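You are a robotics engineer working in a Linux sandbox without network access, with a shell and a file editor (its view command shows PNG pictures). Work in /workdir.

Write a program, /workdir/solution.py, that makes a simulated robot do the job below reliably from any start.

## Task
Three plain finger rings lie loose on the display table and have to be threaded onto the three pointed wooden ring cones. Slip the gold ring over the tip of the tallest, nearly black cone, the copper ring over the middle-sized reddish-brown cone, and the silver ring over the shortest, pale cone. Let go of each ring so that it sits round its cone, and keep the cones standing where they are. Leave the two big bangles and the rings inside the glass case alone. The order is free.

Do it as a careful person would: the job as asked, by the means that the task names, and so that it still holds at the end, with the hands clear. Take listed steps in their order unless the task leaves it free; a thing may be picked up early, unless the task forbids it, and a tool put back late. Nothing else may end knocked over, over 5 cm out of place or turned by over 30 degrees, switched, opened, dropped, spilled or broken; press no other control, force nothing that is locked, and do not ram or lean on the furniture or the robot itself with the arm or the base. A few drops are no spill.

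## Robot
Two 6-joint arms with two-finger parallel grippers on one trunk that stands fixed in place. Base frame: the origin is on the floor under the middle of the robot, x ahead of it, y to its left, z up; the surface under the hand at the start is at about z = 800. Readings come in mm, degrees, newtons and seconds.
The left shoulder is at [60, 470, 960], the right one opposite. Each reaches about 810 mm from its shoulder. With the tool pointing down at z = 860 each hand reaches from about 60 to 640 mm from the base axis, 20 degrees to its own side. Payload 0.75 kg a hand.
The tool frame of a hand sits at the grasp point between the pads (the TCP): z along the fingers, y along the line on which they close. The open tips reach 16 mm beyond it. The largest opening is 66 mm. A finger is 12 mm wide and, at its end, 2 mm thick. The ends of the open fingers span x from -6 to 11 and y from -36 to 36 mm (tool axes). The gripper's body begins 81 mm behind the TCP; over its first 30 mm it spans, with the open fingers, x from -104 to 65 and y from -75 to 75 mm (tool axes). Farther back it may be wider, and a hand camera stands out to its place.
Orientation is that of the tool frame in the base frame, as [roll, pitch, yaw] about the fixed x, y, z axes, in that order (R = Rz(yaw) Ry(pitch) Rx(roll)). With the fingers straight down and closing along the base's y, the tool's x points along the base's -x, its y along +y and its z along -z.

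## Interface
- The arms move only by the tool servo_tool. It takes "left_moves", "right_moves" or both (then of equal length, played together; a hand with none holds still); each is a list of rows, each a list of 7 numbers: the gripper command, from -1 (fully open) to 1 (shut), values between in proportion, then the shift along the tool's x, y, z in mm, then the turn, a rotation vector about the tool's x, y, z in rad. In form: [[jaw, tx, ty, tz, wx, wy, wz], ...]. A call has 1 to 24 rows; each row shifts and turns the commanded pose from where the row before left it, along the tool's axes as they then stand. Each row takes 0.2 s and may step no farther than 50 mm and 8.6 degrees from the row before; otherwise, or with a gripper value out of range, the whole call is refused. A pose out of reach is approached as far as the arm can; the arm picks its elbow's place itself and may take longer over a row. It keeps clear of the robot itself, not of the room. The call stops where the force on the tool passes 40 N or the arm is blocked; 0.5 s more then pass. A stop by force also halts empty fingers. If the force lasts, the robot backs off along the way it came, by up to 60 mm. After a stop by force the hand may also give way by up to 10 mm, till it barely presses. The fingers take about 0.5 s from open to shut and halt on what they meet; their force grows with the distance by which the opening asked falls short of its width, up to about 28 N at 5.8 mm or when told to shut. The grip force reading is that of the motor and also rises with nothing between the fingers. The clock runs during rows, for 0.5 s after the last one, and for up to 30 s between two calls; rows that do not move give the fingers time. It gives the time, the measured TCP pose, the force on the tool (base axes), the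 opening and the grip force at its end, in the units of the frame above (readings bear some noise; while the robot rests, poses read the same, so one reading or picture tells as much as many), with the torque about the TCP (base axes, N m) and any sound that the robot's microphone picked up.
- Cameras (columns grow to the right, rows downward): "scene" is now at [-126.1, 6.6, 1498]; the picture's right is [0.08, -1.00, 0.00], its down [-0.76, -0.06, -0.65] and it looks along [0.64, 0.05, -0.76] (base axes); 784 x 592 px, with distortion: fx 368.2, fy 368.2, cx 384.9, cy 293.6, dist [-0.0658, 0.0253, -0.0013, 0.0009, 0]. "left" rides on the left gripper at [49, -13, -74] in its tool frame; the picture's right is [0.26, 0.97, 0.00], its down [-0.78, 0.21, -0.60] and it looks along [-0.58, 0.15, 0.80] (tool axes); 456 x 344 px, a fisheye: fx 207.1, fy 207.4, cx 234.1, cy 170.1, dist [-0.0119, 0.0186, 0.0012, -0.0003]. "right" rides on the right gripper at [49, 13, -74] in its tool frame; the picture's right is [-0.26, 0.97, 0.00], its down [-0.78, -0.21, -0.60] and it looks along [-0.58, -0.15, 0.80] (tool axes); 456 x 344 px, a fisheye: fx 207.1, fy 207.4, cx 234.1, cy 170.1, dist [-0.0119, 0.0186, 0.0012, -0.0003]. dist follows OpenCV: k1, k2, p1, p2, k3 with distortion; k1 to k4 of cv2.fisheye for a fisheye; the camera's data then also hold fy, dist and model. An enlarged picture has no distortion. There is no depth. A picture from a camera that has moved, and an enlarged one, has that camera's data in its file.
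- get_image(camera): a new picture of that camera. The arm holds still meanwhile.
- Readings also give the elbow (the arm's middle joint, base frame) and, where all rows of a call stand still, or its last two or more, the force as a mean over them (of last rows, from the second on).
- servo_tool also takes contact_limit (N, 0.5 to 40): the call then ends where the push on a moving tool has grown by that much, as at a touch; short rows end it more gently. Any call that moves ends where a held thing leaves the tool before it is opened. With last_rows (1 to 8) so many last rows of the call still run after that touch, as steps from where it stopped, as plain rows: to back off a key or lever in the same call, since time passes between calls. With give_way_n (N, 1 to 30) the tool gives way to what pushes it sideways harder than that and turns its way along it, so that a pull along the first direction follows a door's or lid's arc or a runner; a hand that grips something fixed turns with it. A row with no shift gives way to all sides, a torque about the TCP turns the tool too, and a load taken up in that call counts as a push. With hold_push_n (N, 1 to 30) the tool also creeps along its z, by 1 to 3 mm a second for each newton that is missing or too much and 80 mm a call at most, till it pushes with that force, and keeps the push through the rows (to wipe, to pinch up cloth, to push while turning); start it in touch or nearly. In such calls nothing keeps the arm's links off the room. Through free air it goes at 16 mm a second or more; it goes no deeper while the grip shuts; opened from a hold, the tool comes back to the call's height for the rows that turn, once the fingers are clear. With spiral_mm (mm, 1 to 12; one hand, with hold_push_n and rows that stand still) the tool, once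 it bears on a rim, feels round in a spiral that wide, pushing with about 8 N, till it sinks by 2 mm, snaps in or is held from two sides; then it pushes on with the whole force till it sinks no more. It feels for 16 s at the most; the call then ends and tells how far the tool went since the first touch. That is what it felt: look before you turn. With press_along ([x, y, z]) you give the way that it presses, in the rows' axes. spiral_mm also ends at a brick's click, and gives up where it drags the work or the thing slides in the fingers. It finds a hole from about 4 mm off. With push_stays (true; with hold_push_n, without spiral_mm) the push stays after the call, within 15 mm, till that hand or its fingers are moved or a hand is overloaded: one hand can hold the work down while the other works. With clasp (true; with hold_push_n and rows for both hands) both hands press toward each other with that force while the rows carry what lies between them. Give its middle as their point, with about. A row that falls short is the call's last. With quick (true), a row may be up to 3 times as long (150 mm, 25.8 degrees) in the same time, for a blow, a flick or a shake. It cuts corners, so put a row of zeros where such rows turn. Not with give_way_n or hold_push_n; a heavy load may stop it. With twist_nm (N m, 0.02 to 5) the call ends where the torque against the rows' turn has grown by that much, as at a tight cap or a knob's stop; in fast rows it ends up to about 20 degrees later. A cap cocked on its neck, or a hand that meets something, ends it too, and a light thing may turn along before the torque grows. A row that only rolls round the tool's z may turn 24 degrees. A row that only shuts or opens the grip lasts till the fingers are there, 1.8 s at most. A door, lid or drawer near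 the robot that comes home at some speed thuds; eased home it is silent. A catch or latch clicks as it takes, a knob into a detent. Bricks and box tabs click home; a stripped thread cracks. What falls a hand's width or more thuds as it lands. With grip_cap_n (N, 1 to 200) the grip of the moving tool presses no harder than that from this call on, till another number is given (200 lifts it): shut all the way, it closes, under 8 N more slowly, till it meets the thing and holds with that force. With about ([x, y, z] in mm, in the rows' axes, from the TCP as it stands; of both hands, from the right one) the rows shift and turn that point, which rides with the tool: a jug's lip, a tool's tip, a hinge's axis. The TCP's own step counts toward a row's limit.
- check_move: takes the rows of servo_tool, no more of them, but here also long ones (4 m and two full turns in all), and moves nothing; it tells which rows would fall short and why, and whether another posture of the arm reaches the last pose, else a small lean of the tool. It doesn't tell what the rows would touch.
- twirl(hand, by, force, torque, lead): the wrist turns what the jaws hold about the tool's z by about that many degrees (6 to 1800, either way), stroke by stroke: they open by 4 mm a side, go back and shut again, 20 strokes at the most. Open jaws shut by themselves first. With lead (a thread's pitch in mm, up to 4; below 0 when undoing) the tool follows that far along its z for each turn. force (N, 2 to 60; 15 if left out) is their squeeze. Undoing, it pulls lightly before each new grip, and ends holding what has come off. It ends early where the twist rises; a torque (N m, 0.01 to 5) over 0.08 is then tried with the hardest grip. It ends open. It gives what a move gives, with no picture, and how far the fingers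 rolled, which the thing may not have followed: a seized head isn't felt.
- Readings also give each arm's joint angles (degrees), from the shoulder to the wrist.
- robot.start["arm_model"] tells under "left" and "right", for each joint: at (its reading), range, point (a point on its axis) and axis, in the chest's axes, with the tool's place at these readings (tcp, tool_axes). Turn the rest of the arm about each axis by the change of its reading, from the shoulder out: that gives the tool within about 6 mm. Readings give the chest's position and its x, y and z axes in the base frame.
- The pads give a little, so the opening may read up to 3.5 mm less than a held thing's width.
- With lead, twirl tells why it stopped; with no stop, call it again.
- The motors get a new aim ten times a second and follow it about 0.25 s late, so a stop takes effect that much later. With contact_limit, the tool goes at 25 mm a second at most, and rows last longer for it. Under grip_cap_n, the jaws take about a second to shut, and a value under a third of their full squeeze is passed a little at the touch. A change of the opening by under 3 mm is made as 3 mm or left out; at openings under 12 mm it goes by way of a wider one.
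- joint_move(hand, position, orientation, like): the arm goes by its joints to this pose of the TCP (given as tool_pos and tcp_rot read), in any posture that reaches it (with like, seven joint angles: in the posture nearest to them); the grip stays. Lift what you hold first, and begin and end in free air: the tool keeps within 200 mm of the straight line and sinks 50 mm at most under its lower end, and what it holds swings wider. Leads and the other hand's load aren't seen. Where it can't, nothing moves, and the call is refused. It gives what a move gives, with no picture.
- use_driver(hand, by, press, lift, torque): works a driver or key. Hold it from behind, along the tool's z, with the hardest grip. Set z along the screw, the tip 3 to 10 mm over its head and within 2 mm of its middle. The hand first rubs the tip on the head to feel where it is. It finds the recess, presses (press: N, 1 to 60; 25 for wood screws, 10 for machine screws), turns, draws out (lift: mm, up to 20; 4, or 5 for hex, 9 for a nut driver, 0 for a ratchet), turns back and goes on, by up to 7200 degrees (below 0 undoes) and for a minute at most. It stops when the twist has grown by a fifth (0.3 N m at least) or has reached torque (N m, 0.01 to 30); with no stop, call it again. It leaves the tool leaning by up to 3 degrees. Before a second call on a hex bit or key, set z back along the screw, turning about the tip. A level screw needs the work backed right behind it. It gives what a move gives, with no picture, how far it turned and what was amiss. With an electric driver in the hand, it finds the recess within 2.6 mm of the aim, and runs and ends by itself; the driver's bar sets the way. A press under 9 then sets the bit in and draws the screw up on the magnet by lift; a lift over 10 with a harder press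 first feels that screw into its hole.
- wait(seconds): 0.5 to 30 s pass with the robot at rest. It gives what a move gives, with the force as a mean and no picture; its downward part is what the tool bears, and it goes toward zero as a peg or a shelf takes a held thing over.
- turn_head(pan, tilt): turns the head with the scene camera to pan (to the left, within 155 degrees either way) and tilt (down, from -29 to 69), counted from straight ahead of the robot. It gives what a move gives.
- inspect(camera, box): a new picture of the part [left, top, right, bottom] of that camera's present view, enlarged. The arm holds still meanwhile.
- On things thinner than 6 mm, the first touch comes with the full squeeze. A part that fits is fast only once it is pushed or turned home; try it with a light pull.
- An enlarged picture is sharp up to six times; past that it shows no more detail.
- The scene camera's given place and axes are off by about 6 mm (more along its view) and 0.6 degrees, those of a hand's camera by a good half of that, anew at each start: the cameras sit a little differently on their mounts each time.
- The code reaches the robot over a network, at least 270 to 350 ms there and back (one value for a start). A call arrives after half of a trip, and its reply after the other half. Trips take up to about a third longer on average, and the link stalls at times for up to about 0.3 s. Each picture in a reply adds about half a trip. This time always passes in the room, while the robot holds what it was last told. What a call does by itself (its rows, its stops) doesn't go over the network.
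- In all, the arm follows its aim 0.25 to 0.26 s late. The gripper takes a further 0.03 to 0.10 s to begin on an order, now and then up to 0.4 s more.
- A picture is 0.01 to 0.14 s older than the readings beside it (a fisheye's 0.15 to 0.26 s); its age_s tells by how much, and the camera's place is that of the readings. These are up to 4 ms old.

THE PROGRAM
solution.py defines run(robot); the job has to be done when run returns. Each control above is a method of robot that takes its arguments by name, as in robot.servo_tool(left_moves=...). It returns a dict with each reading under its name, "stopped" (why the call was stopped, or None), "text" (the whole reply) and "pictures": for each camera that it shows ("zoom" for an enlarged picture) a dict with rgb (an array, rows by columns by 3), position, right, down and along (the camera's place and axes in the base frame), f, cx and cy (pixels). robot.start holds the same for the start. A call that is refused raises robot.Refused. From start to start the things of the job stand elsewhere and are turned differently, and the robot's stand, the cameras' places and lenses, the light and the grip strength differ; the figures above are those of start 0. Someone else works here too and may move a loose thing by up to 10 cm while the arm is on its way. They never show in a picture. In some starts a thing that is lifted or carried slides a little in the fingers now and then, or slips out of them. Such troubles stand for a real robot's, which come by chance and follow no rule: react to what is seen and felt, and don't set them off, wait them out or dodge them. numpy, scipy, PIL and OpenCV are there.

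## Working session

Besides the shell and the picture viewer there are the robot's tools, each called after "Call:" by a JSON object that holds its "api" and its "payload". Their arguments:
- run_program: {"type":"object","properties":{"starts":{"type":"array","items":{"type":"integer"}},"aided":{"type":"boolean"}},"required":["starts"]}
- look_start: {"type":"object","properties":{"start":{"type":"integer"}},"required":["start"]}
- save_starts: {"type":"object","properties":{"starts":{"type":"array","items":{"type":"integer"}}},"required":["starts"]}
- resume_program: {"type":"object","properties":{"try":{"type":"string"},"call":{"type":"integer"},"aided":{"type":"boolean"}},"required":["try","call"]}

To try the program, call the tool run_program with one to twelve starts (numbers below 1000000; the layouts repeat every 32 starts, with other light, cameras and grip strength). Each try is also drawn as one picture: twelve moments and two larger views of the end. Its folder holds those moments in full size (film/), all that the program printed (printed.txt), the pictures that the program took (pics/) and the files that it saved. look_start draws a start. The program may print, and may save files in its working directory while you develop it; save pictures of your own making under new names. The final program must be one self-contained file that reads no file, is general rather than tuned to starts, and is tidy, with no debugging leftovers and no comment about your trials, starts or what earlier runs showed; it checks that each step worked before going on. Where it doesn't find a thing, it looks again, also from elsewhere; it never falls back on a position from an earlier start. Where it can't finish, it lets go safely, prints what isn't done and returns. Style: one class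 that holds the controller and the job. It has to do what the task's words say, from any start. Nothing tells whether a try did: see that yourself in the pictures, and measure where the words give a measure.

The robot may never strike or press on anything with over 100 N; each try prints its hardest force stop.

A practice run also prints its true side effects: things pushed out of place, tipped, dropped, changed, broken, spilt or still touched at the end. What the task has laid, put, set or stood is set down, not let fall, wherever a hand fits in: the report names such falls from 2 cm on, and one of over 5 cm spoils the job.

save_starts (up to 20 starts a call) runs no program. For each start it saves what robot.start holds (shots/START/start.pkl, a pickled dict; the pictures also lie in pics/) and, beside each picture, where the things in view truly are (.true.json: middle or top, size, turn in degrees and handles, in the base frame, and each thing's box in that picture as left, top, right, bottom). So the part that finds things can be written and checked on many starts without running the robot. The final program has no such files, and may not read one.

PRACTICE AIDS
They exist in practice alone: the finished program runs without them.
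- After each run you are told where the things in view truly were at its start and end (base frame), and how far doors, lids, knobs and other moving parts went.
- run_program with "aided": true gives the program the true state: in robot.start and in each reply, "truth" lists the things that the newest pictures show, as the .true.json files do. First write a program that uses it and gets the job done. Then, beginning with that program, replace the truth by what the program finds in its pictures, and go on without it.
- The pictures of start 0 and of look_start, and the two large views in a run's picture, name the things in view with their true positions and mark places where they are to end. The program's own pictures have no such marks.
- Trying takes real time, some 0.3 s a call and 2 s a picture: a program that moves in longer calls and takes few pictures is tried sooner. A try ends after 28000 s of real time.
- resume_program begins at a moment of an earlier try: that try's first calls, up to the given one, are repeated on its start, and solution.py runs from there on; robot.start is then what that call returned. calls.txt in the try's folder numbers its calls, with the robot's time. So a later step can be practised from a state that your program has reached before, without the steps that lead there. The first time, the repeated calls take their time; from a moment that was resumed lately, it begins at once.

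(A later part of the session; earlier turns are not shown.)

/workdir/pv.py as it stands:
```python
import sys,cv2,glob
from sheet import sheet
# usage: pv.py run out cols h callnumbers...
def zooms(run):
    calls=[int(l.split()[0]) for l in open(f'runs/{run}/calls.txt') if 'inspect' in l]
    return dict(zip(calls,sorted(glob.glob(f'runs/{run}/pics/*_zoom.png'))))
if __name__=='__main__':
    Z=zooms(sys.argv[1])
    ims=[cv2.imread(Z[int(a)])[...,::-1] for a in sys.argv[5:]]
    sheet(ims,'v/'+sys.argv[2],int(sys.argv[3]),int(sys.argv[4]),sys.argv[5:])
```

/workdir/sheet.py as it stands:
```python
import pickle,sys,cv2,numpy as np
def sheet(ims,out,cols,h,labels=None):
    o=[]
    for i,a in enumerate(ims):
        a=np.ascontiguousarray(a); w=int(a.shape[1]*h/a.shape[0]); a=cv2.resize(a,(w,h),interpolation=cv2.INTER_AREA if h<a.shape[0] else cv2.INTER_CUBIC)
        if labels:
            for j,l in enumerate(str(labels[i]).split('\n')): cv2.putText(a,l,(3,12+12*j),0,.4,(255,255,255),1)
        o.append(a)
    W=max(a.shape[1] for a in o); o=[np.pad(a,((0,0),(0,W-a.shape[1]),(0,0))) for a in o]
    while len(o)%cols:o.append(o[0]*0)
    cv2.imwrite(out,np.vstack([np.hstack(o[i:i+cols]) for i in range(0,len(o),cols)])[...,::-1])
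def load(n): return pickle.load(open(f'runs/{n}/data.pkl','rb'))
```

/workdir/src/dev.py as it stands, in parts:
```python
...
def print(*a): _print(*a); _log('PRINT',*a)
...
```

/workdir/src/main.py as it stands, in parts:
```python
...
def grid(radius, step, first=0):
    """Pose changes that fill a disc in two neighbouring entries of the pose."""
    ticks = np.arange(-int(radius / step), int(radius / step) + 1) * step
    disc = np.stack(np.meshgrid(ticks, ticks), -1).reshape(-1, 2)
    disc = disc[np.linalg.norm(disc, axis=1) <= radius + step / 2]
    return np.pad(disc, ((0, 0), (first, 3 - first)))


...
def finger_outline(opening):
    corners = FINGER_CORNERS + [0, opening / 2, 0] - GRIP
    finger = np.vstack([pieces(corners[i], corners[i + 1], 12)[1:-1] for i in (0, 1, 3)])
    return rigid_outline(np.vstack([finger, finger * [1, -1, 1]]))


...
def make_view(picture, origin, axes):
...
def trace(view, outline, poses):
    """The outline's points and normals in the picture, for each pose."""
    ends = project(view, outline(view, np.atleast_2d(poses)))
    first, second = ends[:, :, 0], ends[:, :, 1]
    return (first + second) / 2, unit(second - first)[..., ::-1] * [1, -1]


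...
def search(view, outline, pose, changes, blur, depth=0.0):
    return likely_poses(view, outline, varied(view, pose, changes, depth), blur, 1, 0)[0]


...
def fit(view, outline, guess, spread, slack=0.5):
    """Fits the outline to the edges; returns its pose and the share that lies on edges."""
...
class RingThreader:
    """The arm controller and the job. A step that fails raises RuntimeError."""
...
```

View /workdir/v/end124.png

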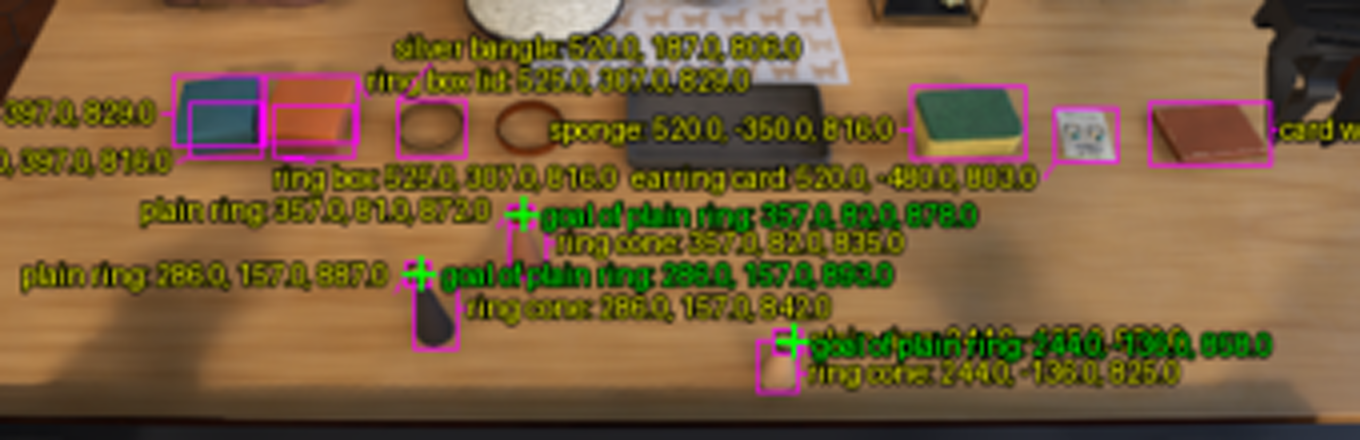

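View /workdir/v/end124z.png

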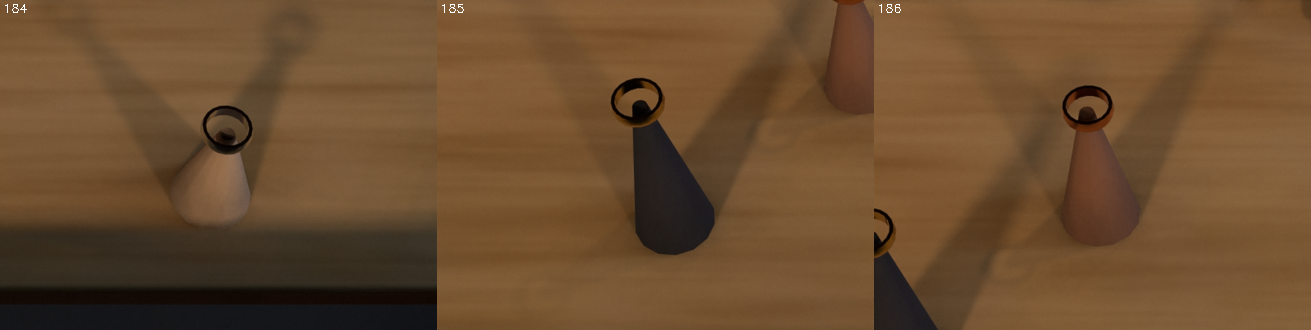

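Call:
{"api": "run_program", "payload": {"starts": [130,131,132,133,134,135,136,137,138,139,140,141], "aided": false}}

```text
start 130: the program ran to its end; ended at 295 s after 136 calls; force stops 0; side effects: none; picture: runs/035_start130/film.png
truly, at the start (base frame, mm): plain ring middle [380.0, 155.0, 802.0], turned -53.0 degrees; ring cone middle [401.0, 22.0, 842.0], turned 133.0 degrees; plain ring middle [249.0, -127.0, 802.0], turned -42.0 degrees; ring cone middle [387.0, -48.0, 835.0], turned 26.0 degrees; plain ring middle [290.0, -374.0, 802.0], turned 61.0 degrees; ring cone middle [403.0, -223.0, 825.0], turned -149.0 degrees; copper bangle middle [520.0, 60.0, 806.0], turned -90.0 degrees; silver bangle middle [520.0, 160.0, 806.0], turned -90.0 degrees; sponge middle [520.0, -400.0, 816.0]; jewellery tray middle [522.0, -160.0, 808.0], turned -90.0 degrees; ring box lid middle [525.0, 280.0, 829.0], turned -96.0 degrees; ring box middle [525.0, 280.0, 816.0], turned -96.0 degrees; earring card middle [520.0, -530.0, 803.0], turned -96.0 degrees; round palm bag middle [714.0, 31.0, 819.0], turned -90.0 degrees; ring box lid middle [525.0, 370.0, 829.0], turned -82.0 degrees; ring box middle [525.0, 370.0, 816.0], turned -82.0 degrees
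truly, at the end (base frame, mm): plain ring middle [400.0, 22.0, 887.0], turned -58.0 degrees; ring cone middle [401.0, 22.0, 842.0], turned 134.0 degrees; plain ring middle [387.0, -48.0, 872.0], turned -52.0 degrees; ring cone middle [387.0, -48.0, 835.0], turned 26.0 degrees; plain ring middle [404.0, -224.0, 852.0], turned 88.0 degrees; ring cone middle [403.0, -223.0, 825.0], turned -149.0 degrees; sponge middle [520.0, -400.0, 816.0]; ring box lid middle [525.0, 370.0, 829.0], turned -82.0 degrees; earring card middle [520.0, -530.0, 803.0], turned -96.0 degrees; ring box middle [525.0, 370.0, 816.0], turned -82.0 degrees; ring box lid middle [525.0, 280.0, 829.0], turned -96.0 degrees; ring box middle [525.0, 280.0, 816.0], turned -96.0 degrees; card wallet middle [520.0, -660.0, 804.0], turned -83.0 degrees; jewellery tray middle [522.0, -160.0, 808.0], turned -90.0 degrees
Trouble: the ring is not where it was seen.
Done: the silver ring is on its cone.
Done: the copper ring is on its cone.
Done: the gold ring is on its cone.

start 131: the program ran to its end; ended at 251 s after 120 calls; force stops 0; side effects: none; picture: runs/035_start131/film.png
truly, at the start (base frame, mm): plain ring middle [274.0, 242.0, 802.0], turned 107.0 degrees; ring cone middle [381.0, 353.0, 842.0], turned -38.0 degrees; plain ring middle [276.0, 30.0, 802.0], turned 84.0 degrees; ring cone middle [403.0, 167.0, 835.0], turned -73.0 degrees; plain ring middle [289.0, -29.0, 802.0], turned 73.0 degrees; ring cone middle [390.0, 53.0, 825.0], turned 123.0 degrees; ring box lid middle [575.0, 420.0, 829.0], turned -96.0 degrees; ring box middle [575.0, 420.0, 816.0], turned -96.0 degrees; silver bangle middle [570.0, 300.0, 806.0], turned -90.0 degrees; jewellery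 tray middle [522.0, -110.0, 808.0], turned -90.0 degrees; ring box lid middle [575.0, 510.0, 829.0], turned -82.0 degrees; ring box middle [575.0, 510.0, 816.0], turned -82.0 degrees; copper bangle middle [570.0, 200.0, 806.0], turned -90.0 degrees
truly, at the end (base frame, mm): plain ring middle [381.0, 352.0, 887.0], turned 132.0 degrees; ring cone middle [381.0, 353.0, 842.0], turned -38.0 degrees; plain ring middle [403.0, 167.0, 872.0], turned 103.0 degrees; ring cone middle [403.0, 167.0, 835.0], turned -73.0 degrees; plain ring middle [390.0, 53.0, 852.0], turned 91.0 degrees; ring cone middle [390.0, 53.0, 825.0], turned 123.0 degrees; earring card middle [520.0, -480.0, 803.0], turned -96.0 degrees; sponge middle [520.0, -350.0, 816.0]; ring box lid middle [575.0, 510.0, 829.0], turned -82.0 degrees; ring box lid middle [575.0, 420.0, 829.0], turned -96.0 degrees; card wallet middle [520.0, -610.0, 804.0], turned -83.0 degrees; ring box middle [575.0, 510.0, 816.0], turned -82.0 degrees; ring box middle [575.0, 420.0, 816.0], turned -96.0 degrees; silver bangle middle [570.0, 300.0, 806.0], turned -90.0 degrees
Done: the silver ring is on its cone.
Done: the copper ring is on its cone.
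Done: the gold ring is on its cone.

start 132: the program ran to its end; ended at 279 s after 139 calls; force stops 0; side effects: none; picture: runs/035_start132/film.png
truly, at the start (base frame, mm): plain ring middle [269.0, 99.0, 802.0], turned -171.0 degrees; ring cone middle [350.0, 256.0, 842.0], turned 43.0 degrees; plain ring middle [260.0, -165.0, 802.0], turned 124.0 degrees; ring cone middle [288.0, -18.0, 835.0], turned -24.0 degrees; plain ring middle [257.0, -316.0, 802.0], turned 85.0 degrees; ring cone middle [393.0, -133.0, 825.0], turned 131.0 degrees; copper bangle middle [467.0, 100.0, 806.0], turned -90.0 degrees; jewellery tray middle [522.0, -210.0, 808.0], turned -90.0 degrees; silver bangle middle [467.0, 200.0, 806.0], turned -90.0 degrees; sponge middle [520.0, -450.0, 816.0]; ring box lid middle [472.0, 320.0, 829.0], turned -96.0 degrees; ring box middle [472.0, 320.0, 816.0], turned -96.0 degrees; basket lid middle [750.0, -220.0, 863.0], turned -90.0 degrees; small basket middle [749.0, -227.0, 828.0], turned -90.0 degrees; ring box lid middle [472.0, 410.0, 829.0], turned -82.0 degrees; round palm bag middle [714.0, -19.0, 819.0], turned -90.0 degrees
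truly, at the end (base frame, mm): plain ring middle [349.0, 256.0, 887.0], turned -144.0 degrees; ring cone middle [350.0, 256.0, 842.0], turned 43.0 degrees; plain ring middle [287.0, -18.0, 872.0], turned 137.0 degrees; ring cone middle [288.0, -18.0, 835.0], turned -24.0 degrees; plain ring middle [393.0, -133.0, 852.0], turned 95.0 degrees; ring cone middle [393.0, -133.0, 825.0], turned 131.0 degrees; ring box lid middle [472.0, 410.0, 829.0], turned -82.0 degrees; ring box middle [472.0, 410.0, 816.0], turned -82.0 degrees; ring box lid middle [472.0, 320.0, 829.0], turned -96.0 degrees; sponge middle [520.0, -450.0, 816.0]; ring box middle [472.0, 320.0, 816.0], turned -96.0 degrees; earring card middle [520.0, -580.0, 803.0], turned -96.0 degrees; silver bangle middle [467.0, 200.0, 806.0], turned -90.0 degrees; card wallet middle [520.0, -710.0, 804.0], turned -83.0 degrees; jewellery tray middle [522.0, -210.0, 808.0], turned -90.0 degrees
Trouble: the ring is not where it was seen.
Done: the silver ring is on its cone.
Done: the copper ring is on its cone.
Done: the gold ring is on its cone.

start 133: the program ran to its end; ended at 279 s after 134 calls; force stops 0; side effects: none; picture: runs/035_start133/film.png
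truly, at the start (base frame, mm): plain ring middle [339.0, -24.0, 802.0], turned -138.0 degrees; ring cone middle [354.0, 35.0, 842.0], turned -1.0 degrees; plain ring middle [312.0, -143.0, 802.0], turned -108.0 degrees; ring cone middle [401.0, -85.0, 835.0], turned -17.0 degrees; plain ring middle [415.0, -339.0, 802.0], turned 158.0 degrees; ring cone middle [408.0, -228.0, 825.0], turned -156.0 degrees; sponge middle [570.0, -350.0, 816.0]; jewellery tray middle [572.0, -110.0, 808.0], turned -90.0 degrees; copper bangle middle [570.0, 53.0, 806.0], turned -90.0 degrees; earring card middle [570.0, -480.0, 803.0], turned -96.0 degrees; silver bangle middle [570.0, 153.0, 806.0], turned -90.0 degrees; ring box lid middle [575.0, 273.0, 829.0], turned -96.0 degrees; ring box middle [575.0, 273.0, 816.0], turned -96.0 degrees
truly, at the end (base frame, mm): plain ring middle [354.0, 35.0, 887.0], turned -120.0 degrees; ring cone middle [354.0, 35.0, 842.0], turned -1.0 degrees; plain ring middle [401.0, -85.0, 872.0], turned -121.0 degrees; ring cone middle [401.0, -85.0, 835.0], turned -17.0 degrees; plain ring middle [408.0, -228.0, 852.0], turned 176.0 degrees; ring cone middle [408.0, -228.0, 825.0], turned -156.0 degrees; ring box lid middle [575.0, 363.0, 829.0], turned -82.0 degrees; earring card middle [570.0, -480.0, 803.0], turned -96.0 degrees; ring box middle [575.0, 363.0, 816.0], turned -82.0 degrees; sponge middle [570.0, -350.0, 816.0]; card wallet middle [570.0, -610.0, 804.0], turned -83.0 degrees; ring box lid middle [575.0, 273.0, 829.0], turned -96.0 degrees; ring box middle [575.0, 273.0, 816.0], turned -96.0 degrees
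truly, parts that move: long glass case lid turns from 0 (shut) to 105 (open) degrees: -0 at the start, -0 to -0 on the way, -0 at the end
Done: the silver ring is on its cone.
Done: the copper ring is on its cone.
Done: the gold ring is on its cone.

start 134: the program ran to its end; ended at 291 s after 138 calls; force stops 0; side effects: none; picture: runs/035_start134/film.png
truly, at the start (base frame, mm): plain ring middle [256.0, 27.0, 802.0], turned -55.0 degrees; ring cone middle [287.0, 81.0, 842.0], turned -4.0 degrees; plain ring middle [367.0, -277.0, 802.0], turned 10.0 degrees; ring cone middle [289.0, -87.0, 835.0], turned -176.0 degrees; plain ring middle [392.0, -354.0, 802.0], turned -96.0 degrees; ring cone middle [284.0, -237.0, 825.0], turned -75.0 degrees; copper bangle middle [520.0, -2.0, 806.0], turned -90.0 degrees; silver bangle middle [520.0, 98.0, 806.0], turned -90.0 degrees; sponge middle [520.0, -400.0, 816.0]; earring card middle [520.0, -530.0, 803.0], turned -96.0 degrees; jewellery tray middle [522.0, -160.0, 808.0], turned -90.0 degrees; ring box lid middle [525.0, 218.0, 829.0], turned -96.0 degrees; ring box middle [525.0, 218.0, 816.0], turned -96.0 degrees; card wallet middle [520.0, -660.0, 804.0], turned -83.0 degrees; ring box lid middle [525.0, 308.0, 829.0], turned -82.0 degrees; ring box middle [525.0, 308.0, 816.0], turned -82.0 degrees
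truly, at the end (base frame, mm): plain ring middle [287.0, 81.0, 887.0], turned -56.0 degrees; ring cone middle [287.0, 81.0, 842.0], turned -4.0 degrees; plain ring middle [289.0, -87.0, 872.0], turned 33.0 degrees; ring cone middle [289.0, -87.0, 835.0], turned -176.0 degrees; plain ring middle [284.0, -238.0, 852.0], turned -76.0 degrees; ring cone middle [284.0, -237.0, 825.0], turned -74.0 degrees; sponge middle [520.0, -400.0, 816.0]; earring card middle [520.0, -530.0, 803.0], turned -96.0 degrees; ring box lid middle [525.0, 308.0, 829.0], turned -82.0 degrees; ring box middle [525.0, 308.0, 816.0], turned -82.0 degrees; card wallet middle [520.0, -660.0, 804.0], turned -83.0 degrees; ring box lid middle [525.0, 218.0, 829.0], turned -96.0 degrees; ring box middle [525.0, 218.0, 816.0], turned -96.0 degrees; jewellery tray middle [522.0, -160.0, 808.0], turned -90.0 degrees
truly, parts that move: long glass case lid turns from 0 (shut) to 105 (open) degrees: -0 at the start, -0 to -0 on the way, -0 at the end
Trouble: the ring is not where it was seen.
Done: the silver ring is on its cone.
Done: the copper ring is on its cone.
Done: the gold ring is on its cone.

start 135: the program ran to its end; ended at 308 s after 142 calls; force stops 0; side effects: none; picture: runs/035_start135/film.png
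truly, at the start (base frame, mm): plain ring middle [402.0, 18.0, 802.0], turned 47.0 degrees; ring cone middle [395.0, 167.0, 842.0], turned 124.0 degrees; plain ring middle [293.0, -119.0, 802.0], turned 130.0 degrees; ring cone middle [314.0, -16.0, 835.0], turned -69.0 degrees; plain ring middle [334.0, -148.0, 802.0], turned -62.0 degrees; ring cone middle [373.0, -210.0, 825.0], turned 124.0 degrees; copper bangle middle [558.0, 100.0, 806.0], turned -90.0 degrees; silver bangle middle [558.0, 200.0, 806.0], turned -90.0 degrees; jewellery tray middle [522.0, -210.0, 808.0], turned -90.0 degrees; ring box lid middle [563.0, 320.0, 829.0], turned -96.0 degrees; ring box middle [563.0, 320.0, 816.0], turned -96.0 degrees; sponge middle [520.0, -450.0, 816.0]; round palm bag middle [714.0, -19.0, 819.0], turned -90.0 degrees; ring box lid middle [563.0, 410.0, 829.0], turned -82.0 degrees; ring box middle [563.0, 410.0, 816.0], turned -82.0 degrees
truly, at the end (base frame, mm): plain ring middle [395.0, 167.0, 887.0], turned 68.0 degrees; ring cone middle [395.0, 167.0, 842.0], turned 124.0 degrees; plain ring middle [314.0, -16.0, 872.0], turned 176.0 degrees; ring cone middle [314.0, -16.0, 835.0], turned -69.0 degrees; plain ring middle [372.0, -210.0, 852.0], turned -105.0 degrees; ring cone middle [373.0, -210.0, 825.0], turned 124.0 degrees; sponge middle [520.0, -450.0, 816.0]; ring box lid middle [563.0, 410.0, 829.0], turned -82.0 degrees; earring card middle [520.0, -580.0, 803.0], turned -96.0 degrees; ring box middle [563.0, 410.0, 816.0], turned -82.0 degrees; ring box lid middle [563.0, 320.0, 829.0], turned -96.0 degrees; ring box middle [563.0, 320.0, 816.0], turned -96.0 degrees; card wallet middle [520.0, -710.0, 804.0], turned -83.0 degrees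; jewellery tray middle [522.0, -210.0, 808.0], turned -90.0 degrees; silver bangle middle [558.0, 200.0, 806.0], turned -90.0 degrees
Trouble: the ring between the fingers is not the silver one.
Done: the silver ring is on its cone.
Done: the copper ring is on its cone.
Done: the gold ring is on its cone.

start 136: the program ran to its end; ended at 256 s after 122 calls; force stops 0; side effects: none; picture: runs/035_start136/film.png
truly, at the start (base frame, mm): plain ring middle [280.0, -71.0, 802.0], turned -45.0 degrees; ring cone middle [309.0, 7.0, 842.0], turned -87.0 degrees; plain ring middle [319.0, -323.0, 802.0], turned 84.0 degrees; ring cone middle [325.0, -54.0, 835.0], turned -94.0 degrees; plain ring middle [269.0, -434.0, 802.0], turned -82.0 degrees; ring cone middle [415.0, -314.0, 825.0], turned 7.0 degrees; copper bangle middle [520.0, -21.0, 806.0], turned -90.0 degrees; silver bangle middle [520.0, 79.0, 806.0], turned -90.0 degrees; jewellery tray middle [522.0, -210.0, 808.0], turned -90.0 degrees; sponge middle [520.0, -450.0, 816.0]; ring box lid middle [525.0, 199.0, 829.0], turned -96.0 degrees; ring box middle [525.0, 199.0, 816.0], turned -96.0 degrees; earring card middle [520.0, -580.0, 803.0], turned -96.0 degrees; ring box lid middle [525.0, 289.0, 829.0], turned -82.0 degrees; ring box middle [525.0, 289.0, 816.0], turned -82.0 degrees
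truly, at the end (base frame, mm): plain ring middle [309.0, 7.0, 887.0], turned -3.0 degrees; ring cone middle [309.0, 7.0, 842.0], turned -87.0 degrees; plain ring middle [325.0, -54.0, 872.0], turned 135.0 degrees; ring cone middle [325.0, -54.0, 835.0], turned -93.0 degrees; plain ring middle [415.0, -315.0, 852.0], turned -66.0 degrees; ring cone middle [415.0, -314.0, 825.0], turned 7.0 degrees; sponge middle [520.0, -450.0, 816.0]; earring card middle [520.0, -580.0, 803.0], turned -96.0 degrees; ring box lid middle [525.0, 289.0, 829.0], turned -82.0 degrees; ring box middle [525.0, 289.0, 816.0], turned -82.0 degrees; ring box lid middle [525.0, 199.0, 829.0], turned -96.0 degrees; card wallet middle [520.0, -710.0, 804.0], turned -83.0 degrees; jewellery tray middle [522.0, -210.0, 808.0], turned -90.0 degrees; ring box middle [525.0, 199.0, 816.0], turned -96.0 degrees
truly, parts that move: long glass case lid turns from 0 (shut) to 105 (open) degrees: -0 at the start, -0 to -0 on the way, -0 at the end
Done: the silver ring is on its cone.
Done: the copper ring is on its cone.
Done: the gold ring is on its cone.

start 137: the program ran to its end; ended at 295 s after 141 calls; force stops 0; side effects: none; picture: runs/035_start137/film.png
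truly, at the start (base frame, mm): plain ring middle [456.0, 16.0, 802.0], turned 41.0 degrees; ring cone middle [401.0, 75.0, 842.0], turned 54.0 degrees; plain ring middle [389.0, -255.0, 802.0], turned -63.0 degrees; ring cone middle [390.0, -208.0, 835.0], turned -96.0 degrees; plain ring middle [396.0, -458.0, 802.0], turned 65.0 degrees; ring cone middle [311.0, -324.0, 825.0], turned 145.0 degrees; ring box lid middle [575.0, 261.0, 829.0], turned -82.0 degrees; ring box middle [575.0, 261.0, 816.0], turned -82.0 degrees; sponge middle [570.0, -450.0, 816.0]; jewellery tray middle [572.0, -210.0, 808.0], turned -90.0 degrees
truly, at the end (base frame, mm): plain ring middle [400.0, 75.0, 887.0], turned 21.0 degrees; ring cone middle [401.0, 75.0, 842.0], turned 54.0 degrees; plain ring middle [390.0, -208.0, 872.0], turned -106.0 degrees; ring cone middle [390.0, -208.0, 835.0], turned -96.0 degrees; plain ring middle [312.0, -324.0, 852.0], turned 84.0 degrees; ring cone middle [311.0, -324.0, 825.0], turned 145.0 degrees; sponge middle [570.0, -450.0, 816.0]; earring card middle [570.0, -580.0, 803.0], turned -96.0 degrees; ring box lid middle [575.0, 261.0, 829.0], turned -82.0 degrees; ring box middle [575.0, 261.0, 816.0], turned -82.0 degrees; card wallet middle [570.0, -710.0, 804.0], turned -83.0 degrees; jewellery tray middle [572.0, -210.0, 808.0], turned -90.0 degrees
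truly, parts that move: long glass case lid turns from 0 (shut) to 105 (open) degrees: -0 at the start, -0 to -0 on the way, -0 at the end
Trouble: the ring is not where it was seen.
Done: the silver ring is on its cone.
Done: the copper ring is on its cone.
Done: the gold ring is on its cone.

start 138: the program ran to its end; ended at 302 s after 140 calls; force stops 0; side effects: none; picture: runs/035_start138/film.png
truly, at the start (base frame, mm): plain ring middle [391.0, 104.0, 802.0], turned -41.0 degrees; ring cone middle [284.0, 243.0, 842.0], turned 96.0 degrees; plain ring middle [359.0, -123.0, 802.0], turned 37.0 degrees; ring cone middle [284.0, -84.0, 835.0], turned -152.0 degrees; plain ring middle [331.0, -315.0, 802.0], turned 175.0 degrees; ring cone middle [386.0, -301.0, 825.0], turned 131.0 degrees; jewellery tray middle [522.0, -160.0, 808.0], turned -90.0 degrees; copper bangle middle [520.0, 76.0, 806.0], turned -90.0 degrees; silver bangle middle [520.0, 176.0, 806.0], turned -90.0 degrees; sponge middle [520.0, -400.0, 816.0]; ring box lid middle [525.0, 296.0, 829.0], turned -96.0 degrees; ring box middle [525.0, 296.0, 816.0], turned -96.0 degrees; basket lid middle [750.0, -170.0, 863.0], turned -90.0 degrees; small basket middle [749.0, -177.0, 828.0], turned -90.0 degrees; ring box lid middle [525.0, 386.0, 829.0], turned -82.0 degrees; ring box middle [525.0, 386.0, 816.0], turned -82.0 degrees
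truly, at the end (base frame, mm): plain ring middle [284.0, 242.0, 887.0], turned -44.0 degrees; ring cone middle [284.0, 243.0, 842.0], turned 96.0 degrees; plain ring middle [284.0, -84.0, 872.0], turned -10.0 degrees; ring cone middle [284.0, -84.0, 835.0], turned -152.0 degrees; plain ring middle [386.0, -301.0, 852.0], turned -180.0 degrees; ring cone middle [386.0, -301.0, 825.0], turned 131.0 degrees; ring box lid middle [525.0, 386.0, 829.0], turned -82.0 degrees; sponge middle [520.0, -400.0, 816.0]; ring box middle [525.0, 386.0, 816.0], turned -82.0 degrees; earring card middle [520.0, -530.0, 803.0], turned -96.0 degrees; ring box lid middle [525.0, 296.0, 829.0], turned -96.0 degrees; ring box middle [525.0, 296.0, 816.0], turned -96.0 degrees; card wallet middle [520.0, -660.0, 804.0], turned -83.0 degrees; silver bangle middle [520.0, 176.0, 806.0], turned -90.0 degrees; jewellery tray middle [522.0, -160.0, 808.0], turned -90.0 degrees
Trouble: the ring is not where it was seen.
Done: the silver ring is on its cone.
Done: the copper ring is on its cone.
Done: the gold ring is on its cone.

start 139: the program ran to its end; ended at 263 s after 127 calls; force stops 0; side effects: none; picture: runs/035_start139/film.png
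truly, at the start (base frame, mm): plain ring middle [241.0, -35.0, 802.0], turned -146.0 degrees; ring cone middle [273.0, 108.0, 842.0], turned 179.0 degrees; plain ring middle [408.0, -85.0, 802.0], turned -94.0 degrees; ring cone middle [335.0, -38.0, 835.0], turned 116.0 degrees; plain ring middle [308.0, -287.0, 802.0], turned -174.0 degrees; ring cone middle [342.0, -172.0, 825.0], turned 8.0 degrees; copper bangle middle [520.0, 10.0, 806.0], turned -90.0 degrees; silver bangle middle [520.0, 110.0, 806.0], turned -90.0 degrees; ring box lid middle [525.0, 230.0, 829.0], turned -96.0 degrees; ring box middle [525.0, 230.0, 816.0], turned -96.0 degrees; jewellery tray middle [522.0, -160.0, 808.0], turned -90.0 degrees; sponge middle [520.0, -400.0, 816.0]; ring box lid middle [525.0, 320.0, 829.0], turned -82.0 degrees; ring box middle [525.0, 320.0, 816.0], turned -82.0 degrees; earring card middle [520.0, -530.0, 803.0], turned -96.0 degrees; round palm bag middle [714.0, 31.0, 819.0], turned -90.0 degrees
truly, at the end (base frame, mm): plain ring middle [273.0, 108.0, 887.0], turned -135.0 degrees; ring cone middle [273.0, 108.0, 842.0], turned 179.0 degrees; plain ring middle [335.0, -39.0, 872.0], turned -86.0 degrees; ring cone middle [335.0, -38.0, 835.0], turned 116.0 degrees; plain ring middle [342.0, -171.0, 852.0], turned -170.0 degrees; ring cone middle [342.0, -172.0, 825.0], turned 7.0 degrees; sponge middle [520.0, -400.0, 816.0]; earring card middle [520.0, -530.0, 803.0], turned -96.0 degrees; ring box lid middle [525.0, 320.0, 829.0], turned -82.0 degrees; ring box middle [525.0, 320.0, 816.0], turned -82.0 degrees; card wallet middle [520.0, -660.0, 804.0], turned -83.0 degrees; ring box lid middle [525.0, 230.0, 829.0], turned -96.0 degrees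; ring box middle [525.0, 230.0, 816.0], turned -96.0 degrees
Done: the silver ring is on its cone.
Done: the copper ring is on its cone.
Done: the gold ring is on its cone.

start 140: the program ran to its end; ended at 1565 s after 610 calls; force stops 0; side effects: none; picture: runs/035_start140/film.png
truly, at the start (base frame, mm): plain ring middle [313.0, 109.0, 802.0], turned 33.0 degrees; ring cone middle [363.0, 89.0, 842.0], turned -88.0 degrees; plain ring middle [276.0, -88.0, 802.0], turned -84.0 degrees; ring cone middle [359.0, -18.0, 835.0], turned 119.0 degrees; plain ring middle [267.0, -322.0, 802.0], turned 37.0 degrees; ring cone middle [407.0, -197.0, 825.0], turned 30.0 degrees; sponge middle [520.0, -450.0, 816.0]; jewellery tray middle [522.0, -210.0, 808.0], turned -90.0 degrees; copper bangle middle [472.0, 100.0, 806.0], turned -90.0 degrees; silver bangle middle [472.0, 200.0, 806.0], turned -90.0 degrees; earring card middle [520.0, -580.0, 803.0], turned -96.0 degrees; ring box lid middle [477.0, 320.0, 829.0], turned -96.0 degrees; bead brooch middle [710.0, -477.0, 813.0], turned -90.0 degrees; basket lid middle [750.0, -220.0, 863.0], turned -90.0 degrees; ring box middle [477.0, 320.0, 816.0], turned -96.0 degrees; small basket middle [749.0, -227.0, 828.0], turned -90.0 degrees
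truly, at the end (base frame, mm): plain ring middle [364.0, 89.0, 887.0], turned 16.0 degrees; ring cone middle [363.0, 89.0, 842.0], turned -88.0 degrees; plain ring middle [359.0, -20.0, 872.0], turned -161.0 degrees; ring cone middle [359.0, -18.0, 835.0], turned 120.0 degrees; plain ring middle [407.0, -196.0, 852.0], turned 2.0 degrees; ring cone middle [407.0, -197.0, 825.0], turned 30.0 degrees; ring box lid middle [477.0, 410.0, 829.0], turned -82.0 degrees; ring box middle [477.0, 410.0, 816.0], turned -82.0 degrees; ring box lid middle [477.0, 320.0, 829.0], turned -96.0 degrees; sponge middle [520.0, -450.0, 816.0]; ring box middle [477.0, 320.0, 816.0], turned -96.0 degrees; earring card middle [520.0, -580.0, 803.0], turned -96.0 degrees; silver bangle middle [472.0, 200.0, 806.0], turned -90.0 degrees; card wallet middle [520.0, -710.0, 804.0], turned -83.0 degrees; jewellery tray middle [522.0, -210.0, 808.0], turned -90.0 degrees
Trouble: the hand camera does not make out the fingertips.
Trouble: the hand camera does not make out the fingertips.
Trouble: the hand camera does not make out the fingertips.
Trouble: the hand camera does not make out the fingertips.
Trouble: the hand camera does not make out the fingertips.
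Trouble: the hand camera does not make out the fingertips.
Trouble: the hand camera does not make out the fingertips.
Trouble: the hand camera does not make out the fingertips.
Trouble: the ring is not where it was seen.
Trouble: the ring is not where it was seen.
Trouble: the ring is not where it was seen.
Trouble: the ring is not where it was seen.
Trouble: the ring is not where it was seen.
Trouble: the ring is not where it was seen.
Done: the silver ring is on its cone.
Done: the copper ring is on its cone.
Done: the gold ring is on its cone.

start 141: the program ran to its end; ended at 292 s after 138 calls; force stops 0; side effects: none; picture: runs/035_start141/film.png
truly, at the start (base frame, mm): plain ring middle [366.0, 53.0, 802.0], turned 180.0 degrees; ring cone middle [353.0, 234.0, 842.0], turned -104.0 degrees; plain ring middle [357.0, -23.0, 802.0], turned -178.0 degrees; ring cone middle [425.0, 9.0, 835.0], turned -65.0 degrees; plain ring middle [290.0, -320.0, 802.0], turned -7.0 degrees; ring cone middle [337.0, -252.0, 825.0], turned -133.0 degrees; jewellery tray middle [522.0, -210.0, 808.0], turned -90.0 degrees; copper bangle middle [473.0, 100.0, 806.0], turned -90.0 degrees; silver bangle middle [473.0, 200.0, 806.0], turned -90.0 degrees; sponge middle [520.0, -450.0, 816.0]; ring box lid middle [478.0, 320.0, 829.0], turned -96.0 degrees; ring box middle [478.0, 320.0, 816.0], turned -96.0 degrees; basket lid middle [750.0, -220.0, 863.0], turned -90.0 degrees; small basket middle [749.0, -227.0, 828.0], turned -90.0 degrees; ring box lid middle [478.0, 410.0, 829.0], turned -82.0 degrees; ring box middle [478.0, 410.0, 816.0], turned -82.0 degrees
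truly, at the end (base frame, mm): plain ring middle [353.0, 233.0, 887.0], turned -178.0 degrees; ring cone middle [353.0, 234.0, 842.0], turned -104.0 degrees; plain ring middle [424.0, 8.0, 872.0], turned -170.0 degrees; ring cone middle [425.0, 9.0, 835.0], turned -65.0 degrees; plain ring middle [337.0, -252.0, 852.0], turned 1.0 degrees; ring cone middle [337.0, -252.0, 825.0], turned -133.0 degrees; ring box lid middle [478.0, 410.0, 829.0], turned -82.0 degrees; ring box middle [478.0, 410.0, 816.0], turned -82.0 degrees; ring box lid middle [478.0, 320.0, 829.0], turned -96.0 degrees; sponge middle [520.0, -450.0, 816.0]; ring box middle [478.0, 320.0, 816.0], turned -96.0 degrees; earring card middle [520.0, -580.0, 803.0], turned -96.0 degrees; silver bangle middle [473.0, 200.0, 806.0], turned -90.0 degrees; card wallet middle [520.0, -710.0, 804.0], turned -83.0 degrees; jewellery tray middle [522.0, -210.0, 808.0], turned -90.0 degrees
Trouble: the ring is not where it was seen.
Done: the silver ring is on its cone.
Done: the copper ring is on its cone.
Done: the gold ring is on its cone.
```

```bash
cd /workdir && cmp solution.py src/main.py && awk '{printf "%s:%s:%s ", $1,$2,substr($4,1,3)}' runs/035_start140/calls.txt | fold -w 200 | head -12; cat runs/035_start140/pics/$(ls runs/035_start140/pics | grep zoom.json | sed -n 9p); ls runs/035_start140/pics | head -20
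```

```text
1:1.3:tur 2:1.6:get 3:7.6:ser 4:9.1:ser 5:12.8:ser 6:13.2:ins 7:13.8:ins 8:14.4:ins 9:15.0:ins 10:15.6:ins 11:20.1:ins 12:20.9:ins 13:21.7:ins 14:30.6:ser 15:30.9:ins 16:31.8:ins 17:35.5:ser 18:36.0:i
ns 19:36.9:ins 20:40.2:ser 21:44.9:ser 22:50.5:ser 23:50.9:ins 24:51.5:ins 25:52.1:ins 26:52.6:ins 27:53.3:ins 28:57.4:ins 29:58.2:ins 30:59.1:ins 31:67.5:ser 32:69.3:ser 33:69.7:ins 34:70.8:ins 35:74
.6:ser 36:74.9:ins 37:75.9:ins 38:79.2:ser 39:83.9:ser 40:86.2:ser 41:91.9:ser 42:93.4:ser 43:93.8:ins 44:94.5:ins 45:95.1:ins 46:95.7:ins 47:96.3:ins 48:100.3:ins 49:101.0:ins 50:101.8:ins 51:110.5:s
er 52:112.1:ser 53:112.5:ins 54:113.4:ins 55:117.5:ser 56:120.0:ser 57:120.3:ins 58:123.6:ser 59:123.9:ins 60:127.4:ser 61:127.8:ins 62:132.0:ser 63:132.4:ins 64:135.1:ser 65:140.8:ser 66:141.2:ins 67
:143.9:ser 68:144.3:ins 69:148.3:ser 70:148.7:ins 71:153.0:ser 72:153.4:ins 73:157.5:ser 74:157.8:ins 75:162.1:ser 76:162.4:ins 77:167.3:ser 78:167.7:ins 79:170.3:ser 80:173.4:ser 81:179.1:ser 82:180.
6:ser 83:181.0:ins 84:181.6:ins 85:182.2:ins 86:182.8:ins 87:183.3:ins 88:187.8:ins 89:188.6:ins 90:189.4:ins 91:198.0:ser 92:198.3:ins 93:199.2:ins 94:203.0:ser 95:203.4:ins 96:204.3:ins 97:207.6:ser
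 98:212.3:ser 99:218.0:ser 100:218.3:ins 101:218.9:ins 102:219.5:ins 103:220.1:ins 104:220.7:ins 105:224.8:ins 106:225.5:ins 107:226.2:ins 108:234.4:ser 109:235.5:ser 110:235.8:ins 111:236.7:ins 112:2
40.5:ser 113:240.9:ins 114:241.9:ins 115:245.3:ser 116:249.9:ser 117:255.6:ser 118:256.7:ser 119:257.1:ins 120:257.7:ins 121:258.2:ins 122:258.9:ins 123:259.5:ins 124:263.4:ins 125:264.1:ins 126:264.8
:ins 127:273.1:ser 128:273.4:ins 129:274.4:ins 130:278.3:ser 131:278.7:ins 132:279.6:ins 133:282.8:ser 134:287.5:ser 135:293.0:ser 136:293.4:ins 137:293.9:ins 138:294.6:ins 139:295.2:ins 140:295.7:ins
 141:299.6:ins 142:300.4:ins 143:301.1:ins 144:306.8:ser 145:307.1:ins 146:312.3:ser 147:312.7:ins 148:320.2:ser 149:320.6:ins 150:328.2:ser 151:328.5:ins 152:337.7:ser 153:338.2:ins 154:347.1:ser 155
:350.1:ser 156:350.5:ins 157:356.6:ser 158:357.1:ins 159:357.7:ins 160:358.4:ins 161:362.8:ser 162:363.1:ins 163:364.2:ins 164:368.2:ser 165:368.6:ins 166:369.5:ins 167:372.6:ser 168:377.3:ser 169:381
.2:ser 170:381.7:ins 171:382.2:ins 172:382.8:ins 173:383.4:ins 174:384.0:ins 175:388.2:ins 176:389.0:ins 177:389.8:ins 178:396.4:ser 179:396.7:ins 180:401.9:ser 181:402.2:ins 182:410.6:ser 183:410.9:i
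{"position": [250.8, -363.3, 1011.8], "right": [-0.864, 0.5035, -0.0052], "down": [0.4033, 0.6982, 0.5915], "along": [0.3014, 0.5089, -0.8063], "f": 410.2, "cx": 228.1, "cy": 311.5, "age_s": 0.21}000_left.json
000_left.png
000_right.json
000_right.png
000_scene.json
000_scene.png
002_scene.json
002_scene.png
008_zoom.json
008_zoom.png
009_zoom.json
009_zoom.png
010_zoom.json
010_zoom.png
011_zoom.json
011_zoom.png
012_zoom.json
012_zoom.png
013_zoom.json
013_zoom.png
```

```bash
cd /workdir && python3 pv.py 035_start140 c140.png 3 344 15 18 33 36 53 92
```

```text
(no output)
```

View /workdir/v/c140.png

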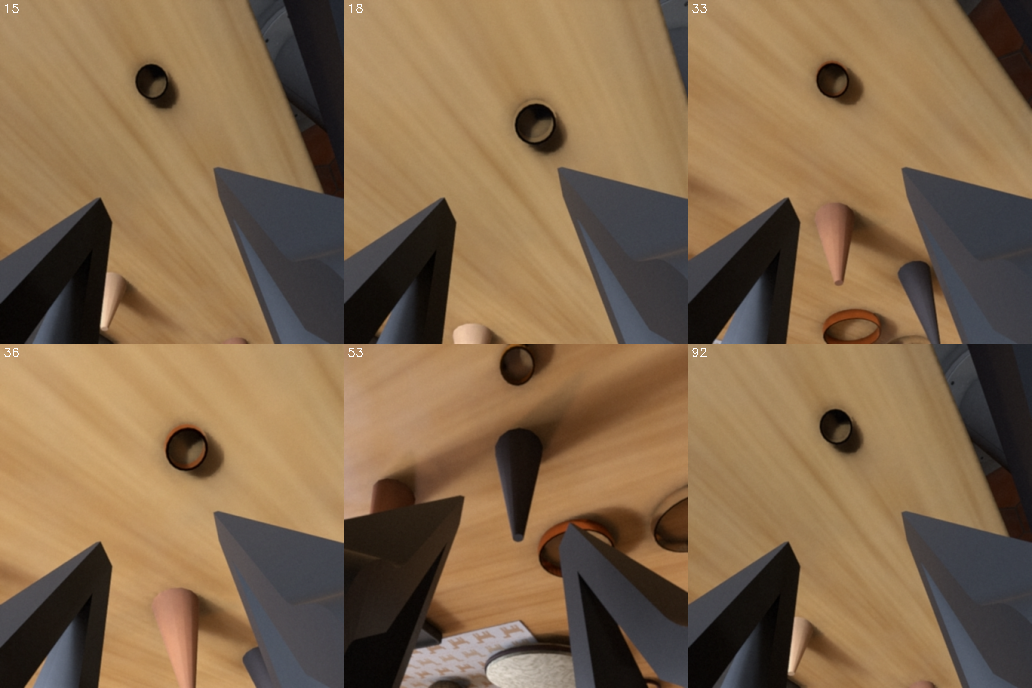

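Call:
{"api": "save_starts", "payload": {"starts": [140]}}

```text
shots/140: start.pkl, pics/000_scene.true.json, pics/000_right.true.json, pics/000_left.true.json
```

```bash
cd /workdir && cat > t20.py <<'E'
import sys,pickle,json,cv2,numpy as np
sys.path.insert(0,'src')
from main import *
from pv import zooms
from sheet import sheet
st=pickle.load(open('shots/140/start.pkl','rb'))
T=RingThreader(SimpleNamespace(start=st))
Z=zooms('035_start140')
ims=[]
for c,a in ((15,1),(18,1),(33,1),(36,1),(53,0),(92,1)):
    arm=T.arms[a]
    pic=json.load(open(Z[c][:-3]+'json')); pic['rgb']=cv2.imread(Z[c])[...,::-1]
    view=make_view(pic,arm.eye,arm.eye_axes)
    o=finger_outline(36.0)
    p0=search(view,o,np.zeros(5),grid(10,0.5),0.3,16)
    p,s=fit(view,o,p0,[5,5,5,0,0])
    q0=search(view,o,np.zeros(5),grid(20,0.5),0.3,30)
    q,t=fit(view,o,q0,[5,5,5,0,0])
    print(c,p0.round(1),p.round(1),round(s,2),'|',q0.round(1),q.round(1),round(t,2), arm.eye.round(1))
    im=cv2.resize(pic['rgb'].copy(),None,fx=1.5,fy=1.5)
    for pose,col in ((p,(255,0,0)),(q,(0,255,0)),(np.zeros(5),(0,255,255))):
        for x,y in trace(view,o,pose)[0][0]: cv2.circle(im,(int(x*1.5),int(y*1.5)),1,col,-1)
    ims.append(im)
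sheet(ims[:2],'v/c140b.png',2,600,['15','18'])
E
python3 t20.py
```

```text
15 [-2.  -4.2 -6.1  0.   0. ] [-1.6 -4.  -6.8  0.  -0. ] 0.67 | [-1.9 -4.2 -6.1  0.   0. ] [-1.6 -4.  -6.8  0.  -0. ] 0.67 [ 44.1  11.9 -88.3]
18 [-2.  -4.2 -6.1  0.   0. ] [-1.6 -4.  -6.8  0.  -0. ] 0.67 | [-1.9 -4.2 -6.1  0.   0. ] [-1.6 -4.  -6.8  0.  -0. ] 0.67 [ 44.1  11.9 -88.3]
33 [-0.9 -3.9 -8.1  0.   0. ] [-1.6 -4.  -6.8  0.  -0. ] 0.67 | [-0.9 -3.9 -8.2  0.   0. ] [-1.6 -4.  -6.8  0.  -0. ] 0.67 [ 44.1  11.9 -88.3]
36 [-2.  -4.2 -6.1  0.   0. ] [-1.6 -4.  -6.8  0.  -0. ] 0.67 | [-1.9 -4.2 -6.1  0.   0. ] [-1.6 -4.  -6.8  0.  -0. ] 0.67 [ 44.1  11.9 -88.3]
53 [-2.6  1.2  4.   0.   0. ] [-2.6  1.1  6.1 -0.  -0. ] 0.98 | [-2.6  1.2  4.1  0.   0. ] [-2.6  1.1  6.  -0.  -0. ] 0.98 [ 44.8 -14.2 -86.9]
92 [-2.  -4.2 -6.1  0.   0. ] [-1.6 -4.  -6.8  0.  -0. ] 0.67 | [-1.9 -4.2 -6.1  0.   0. ] [-1.6 -4.  -6.8  0.  -0. ] 0.67 [ 44.1  11.9 -88.3]
```

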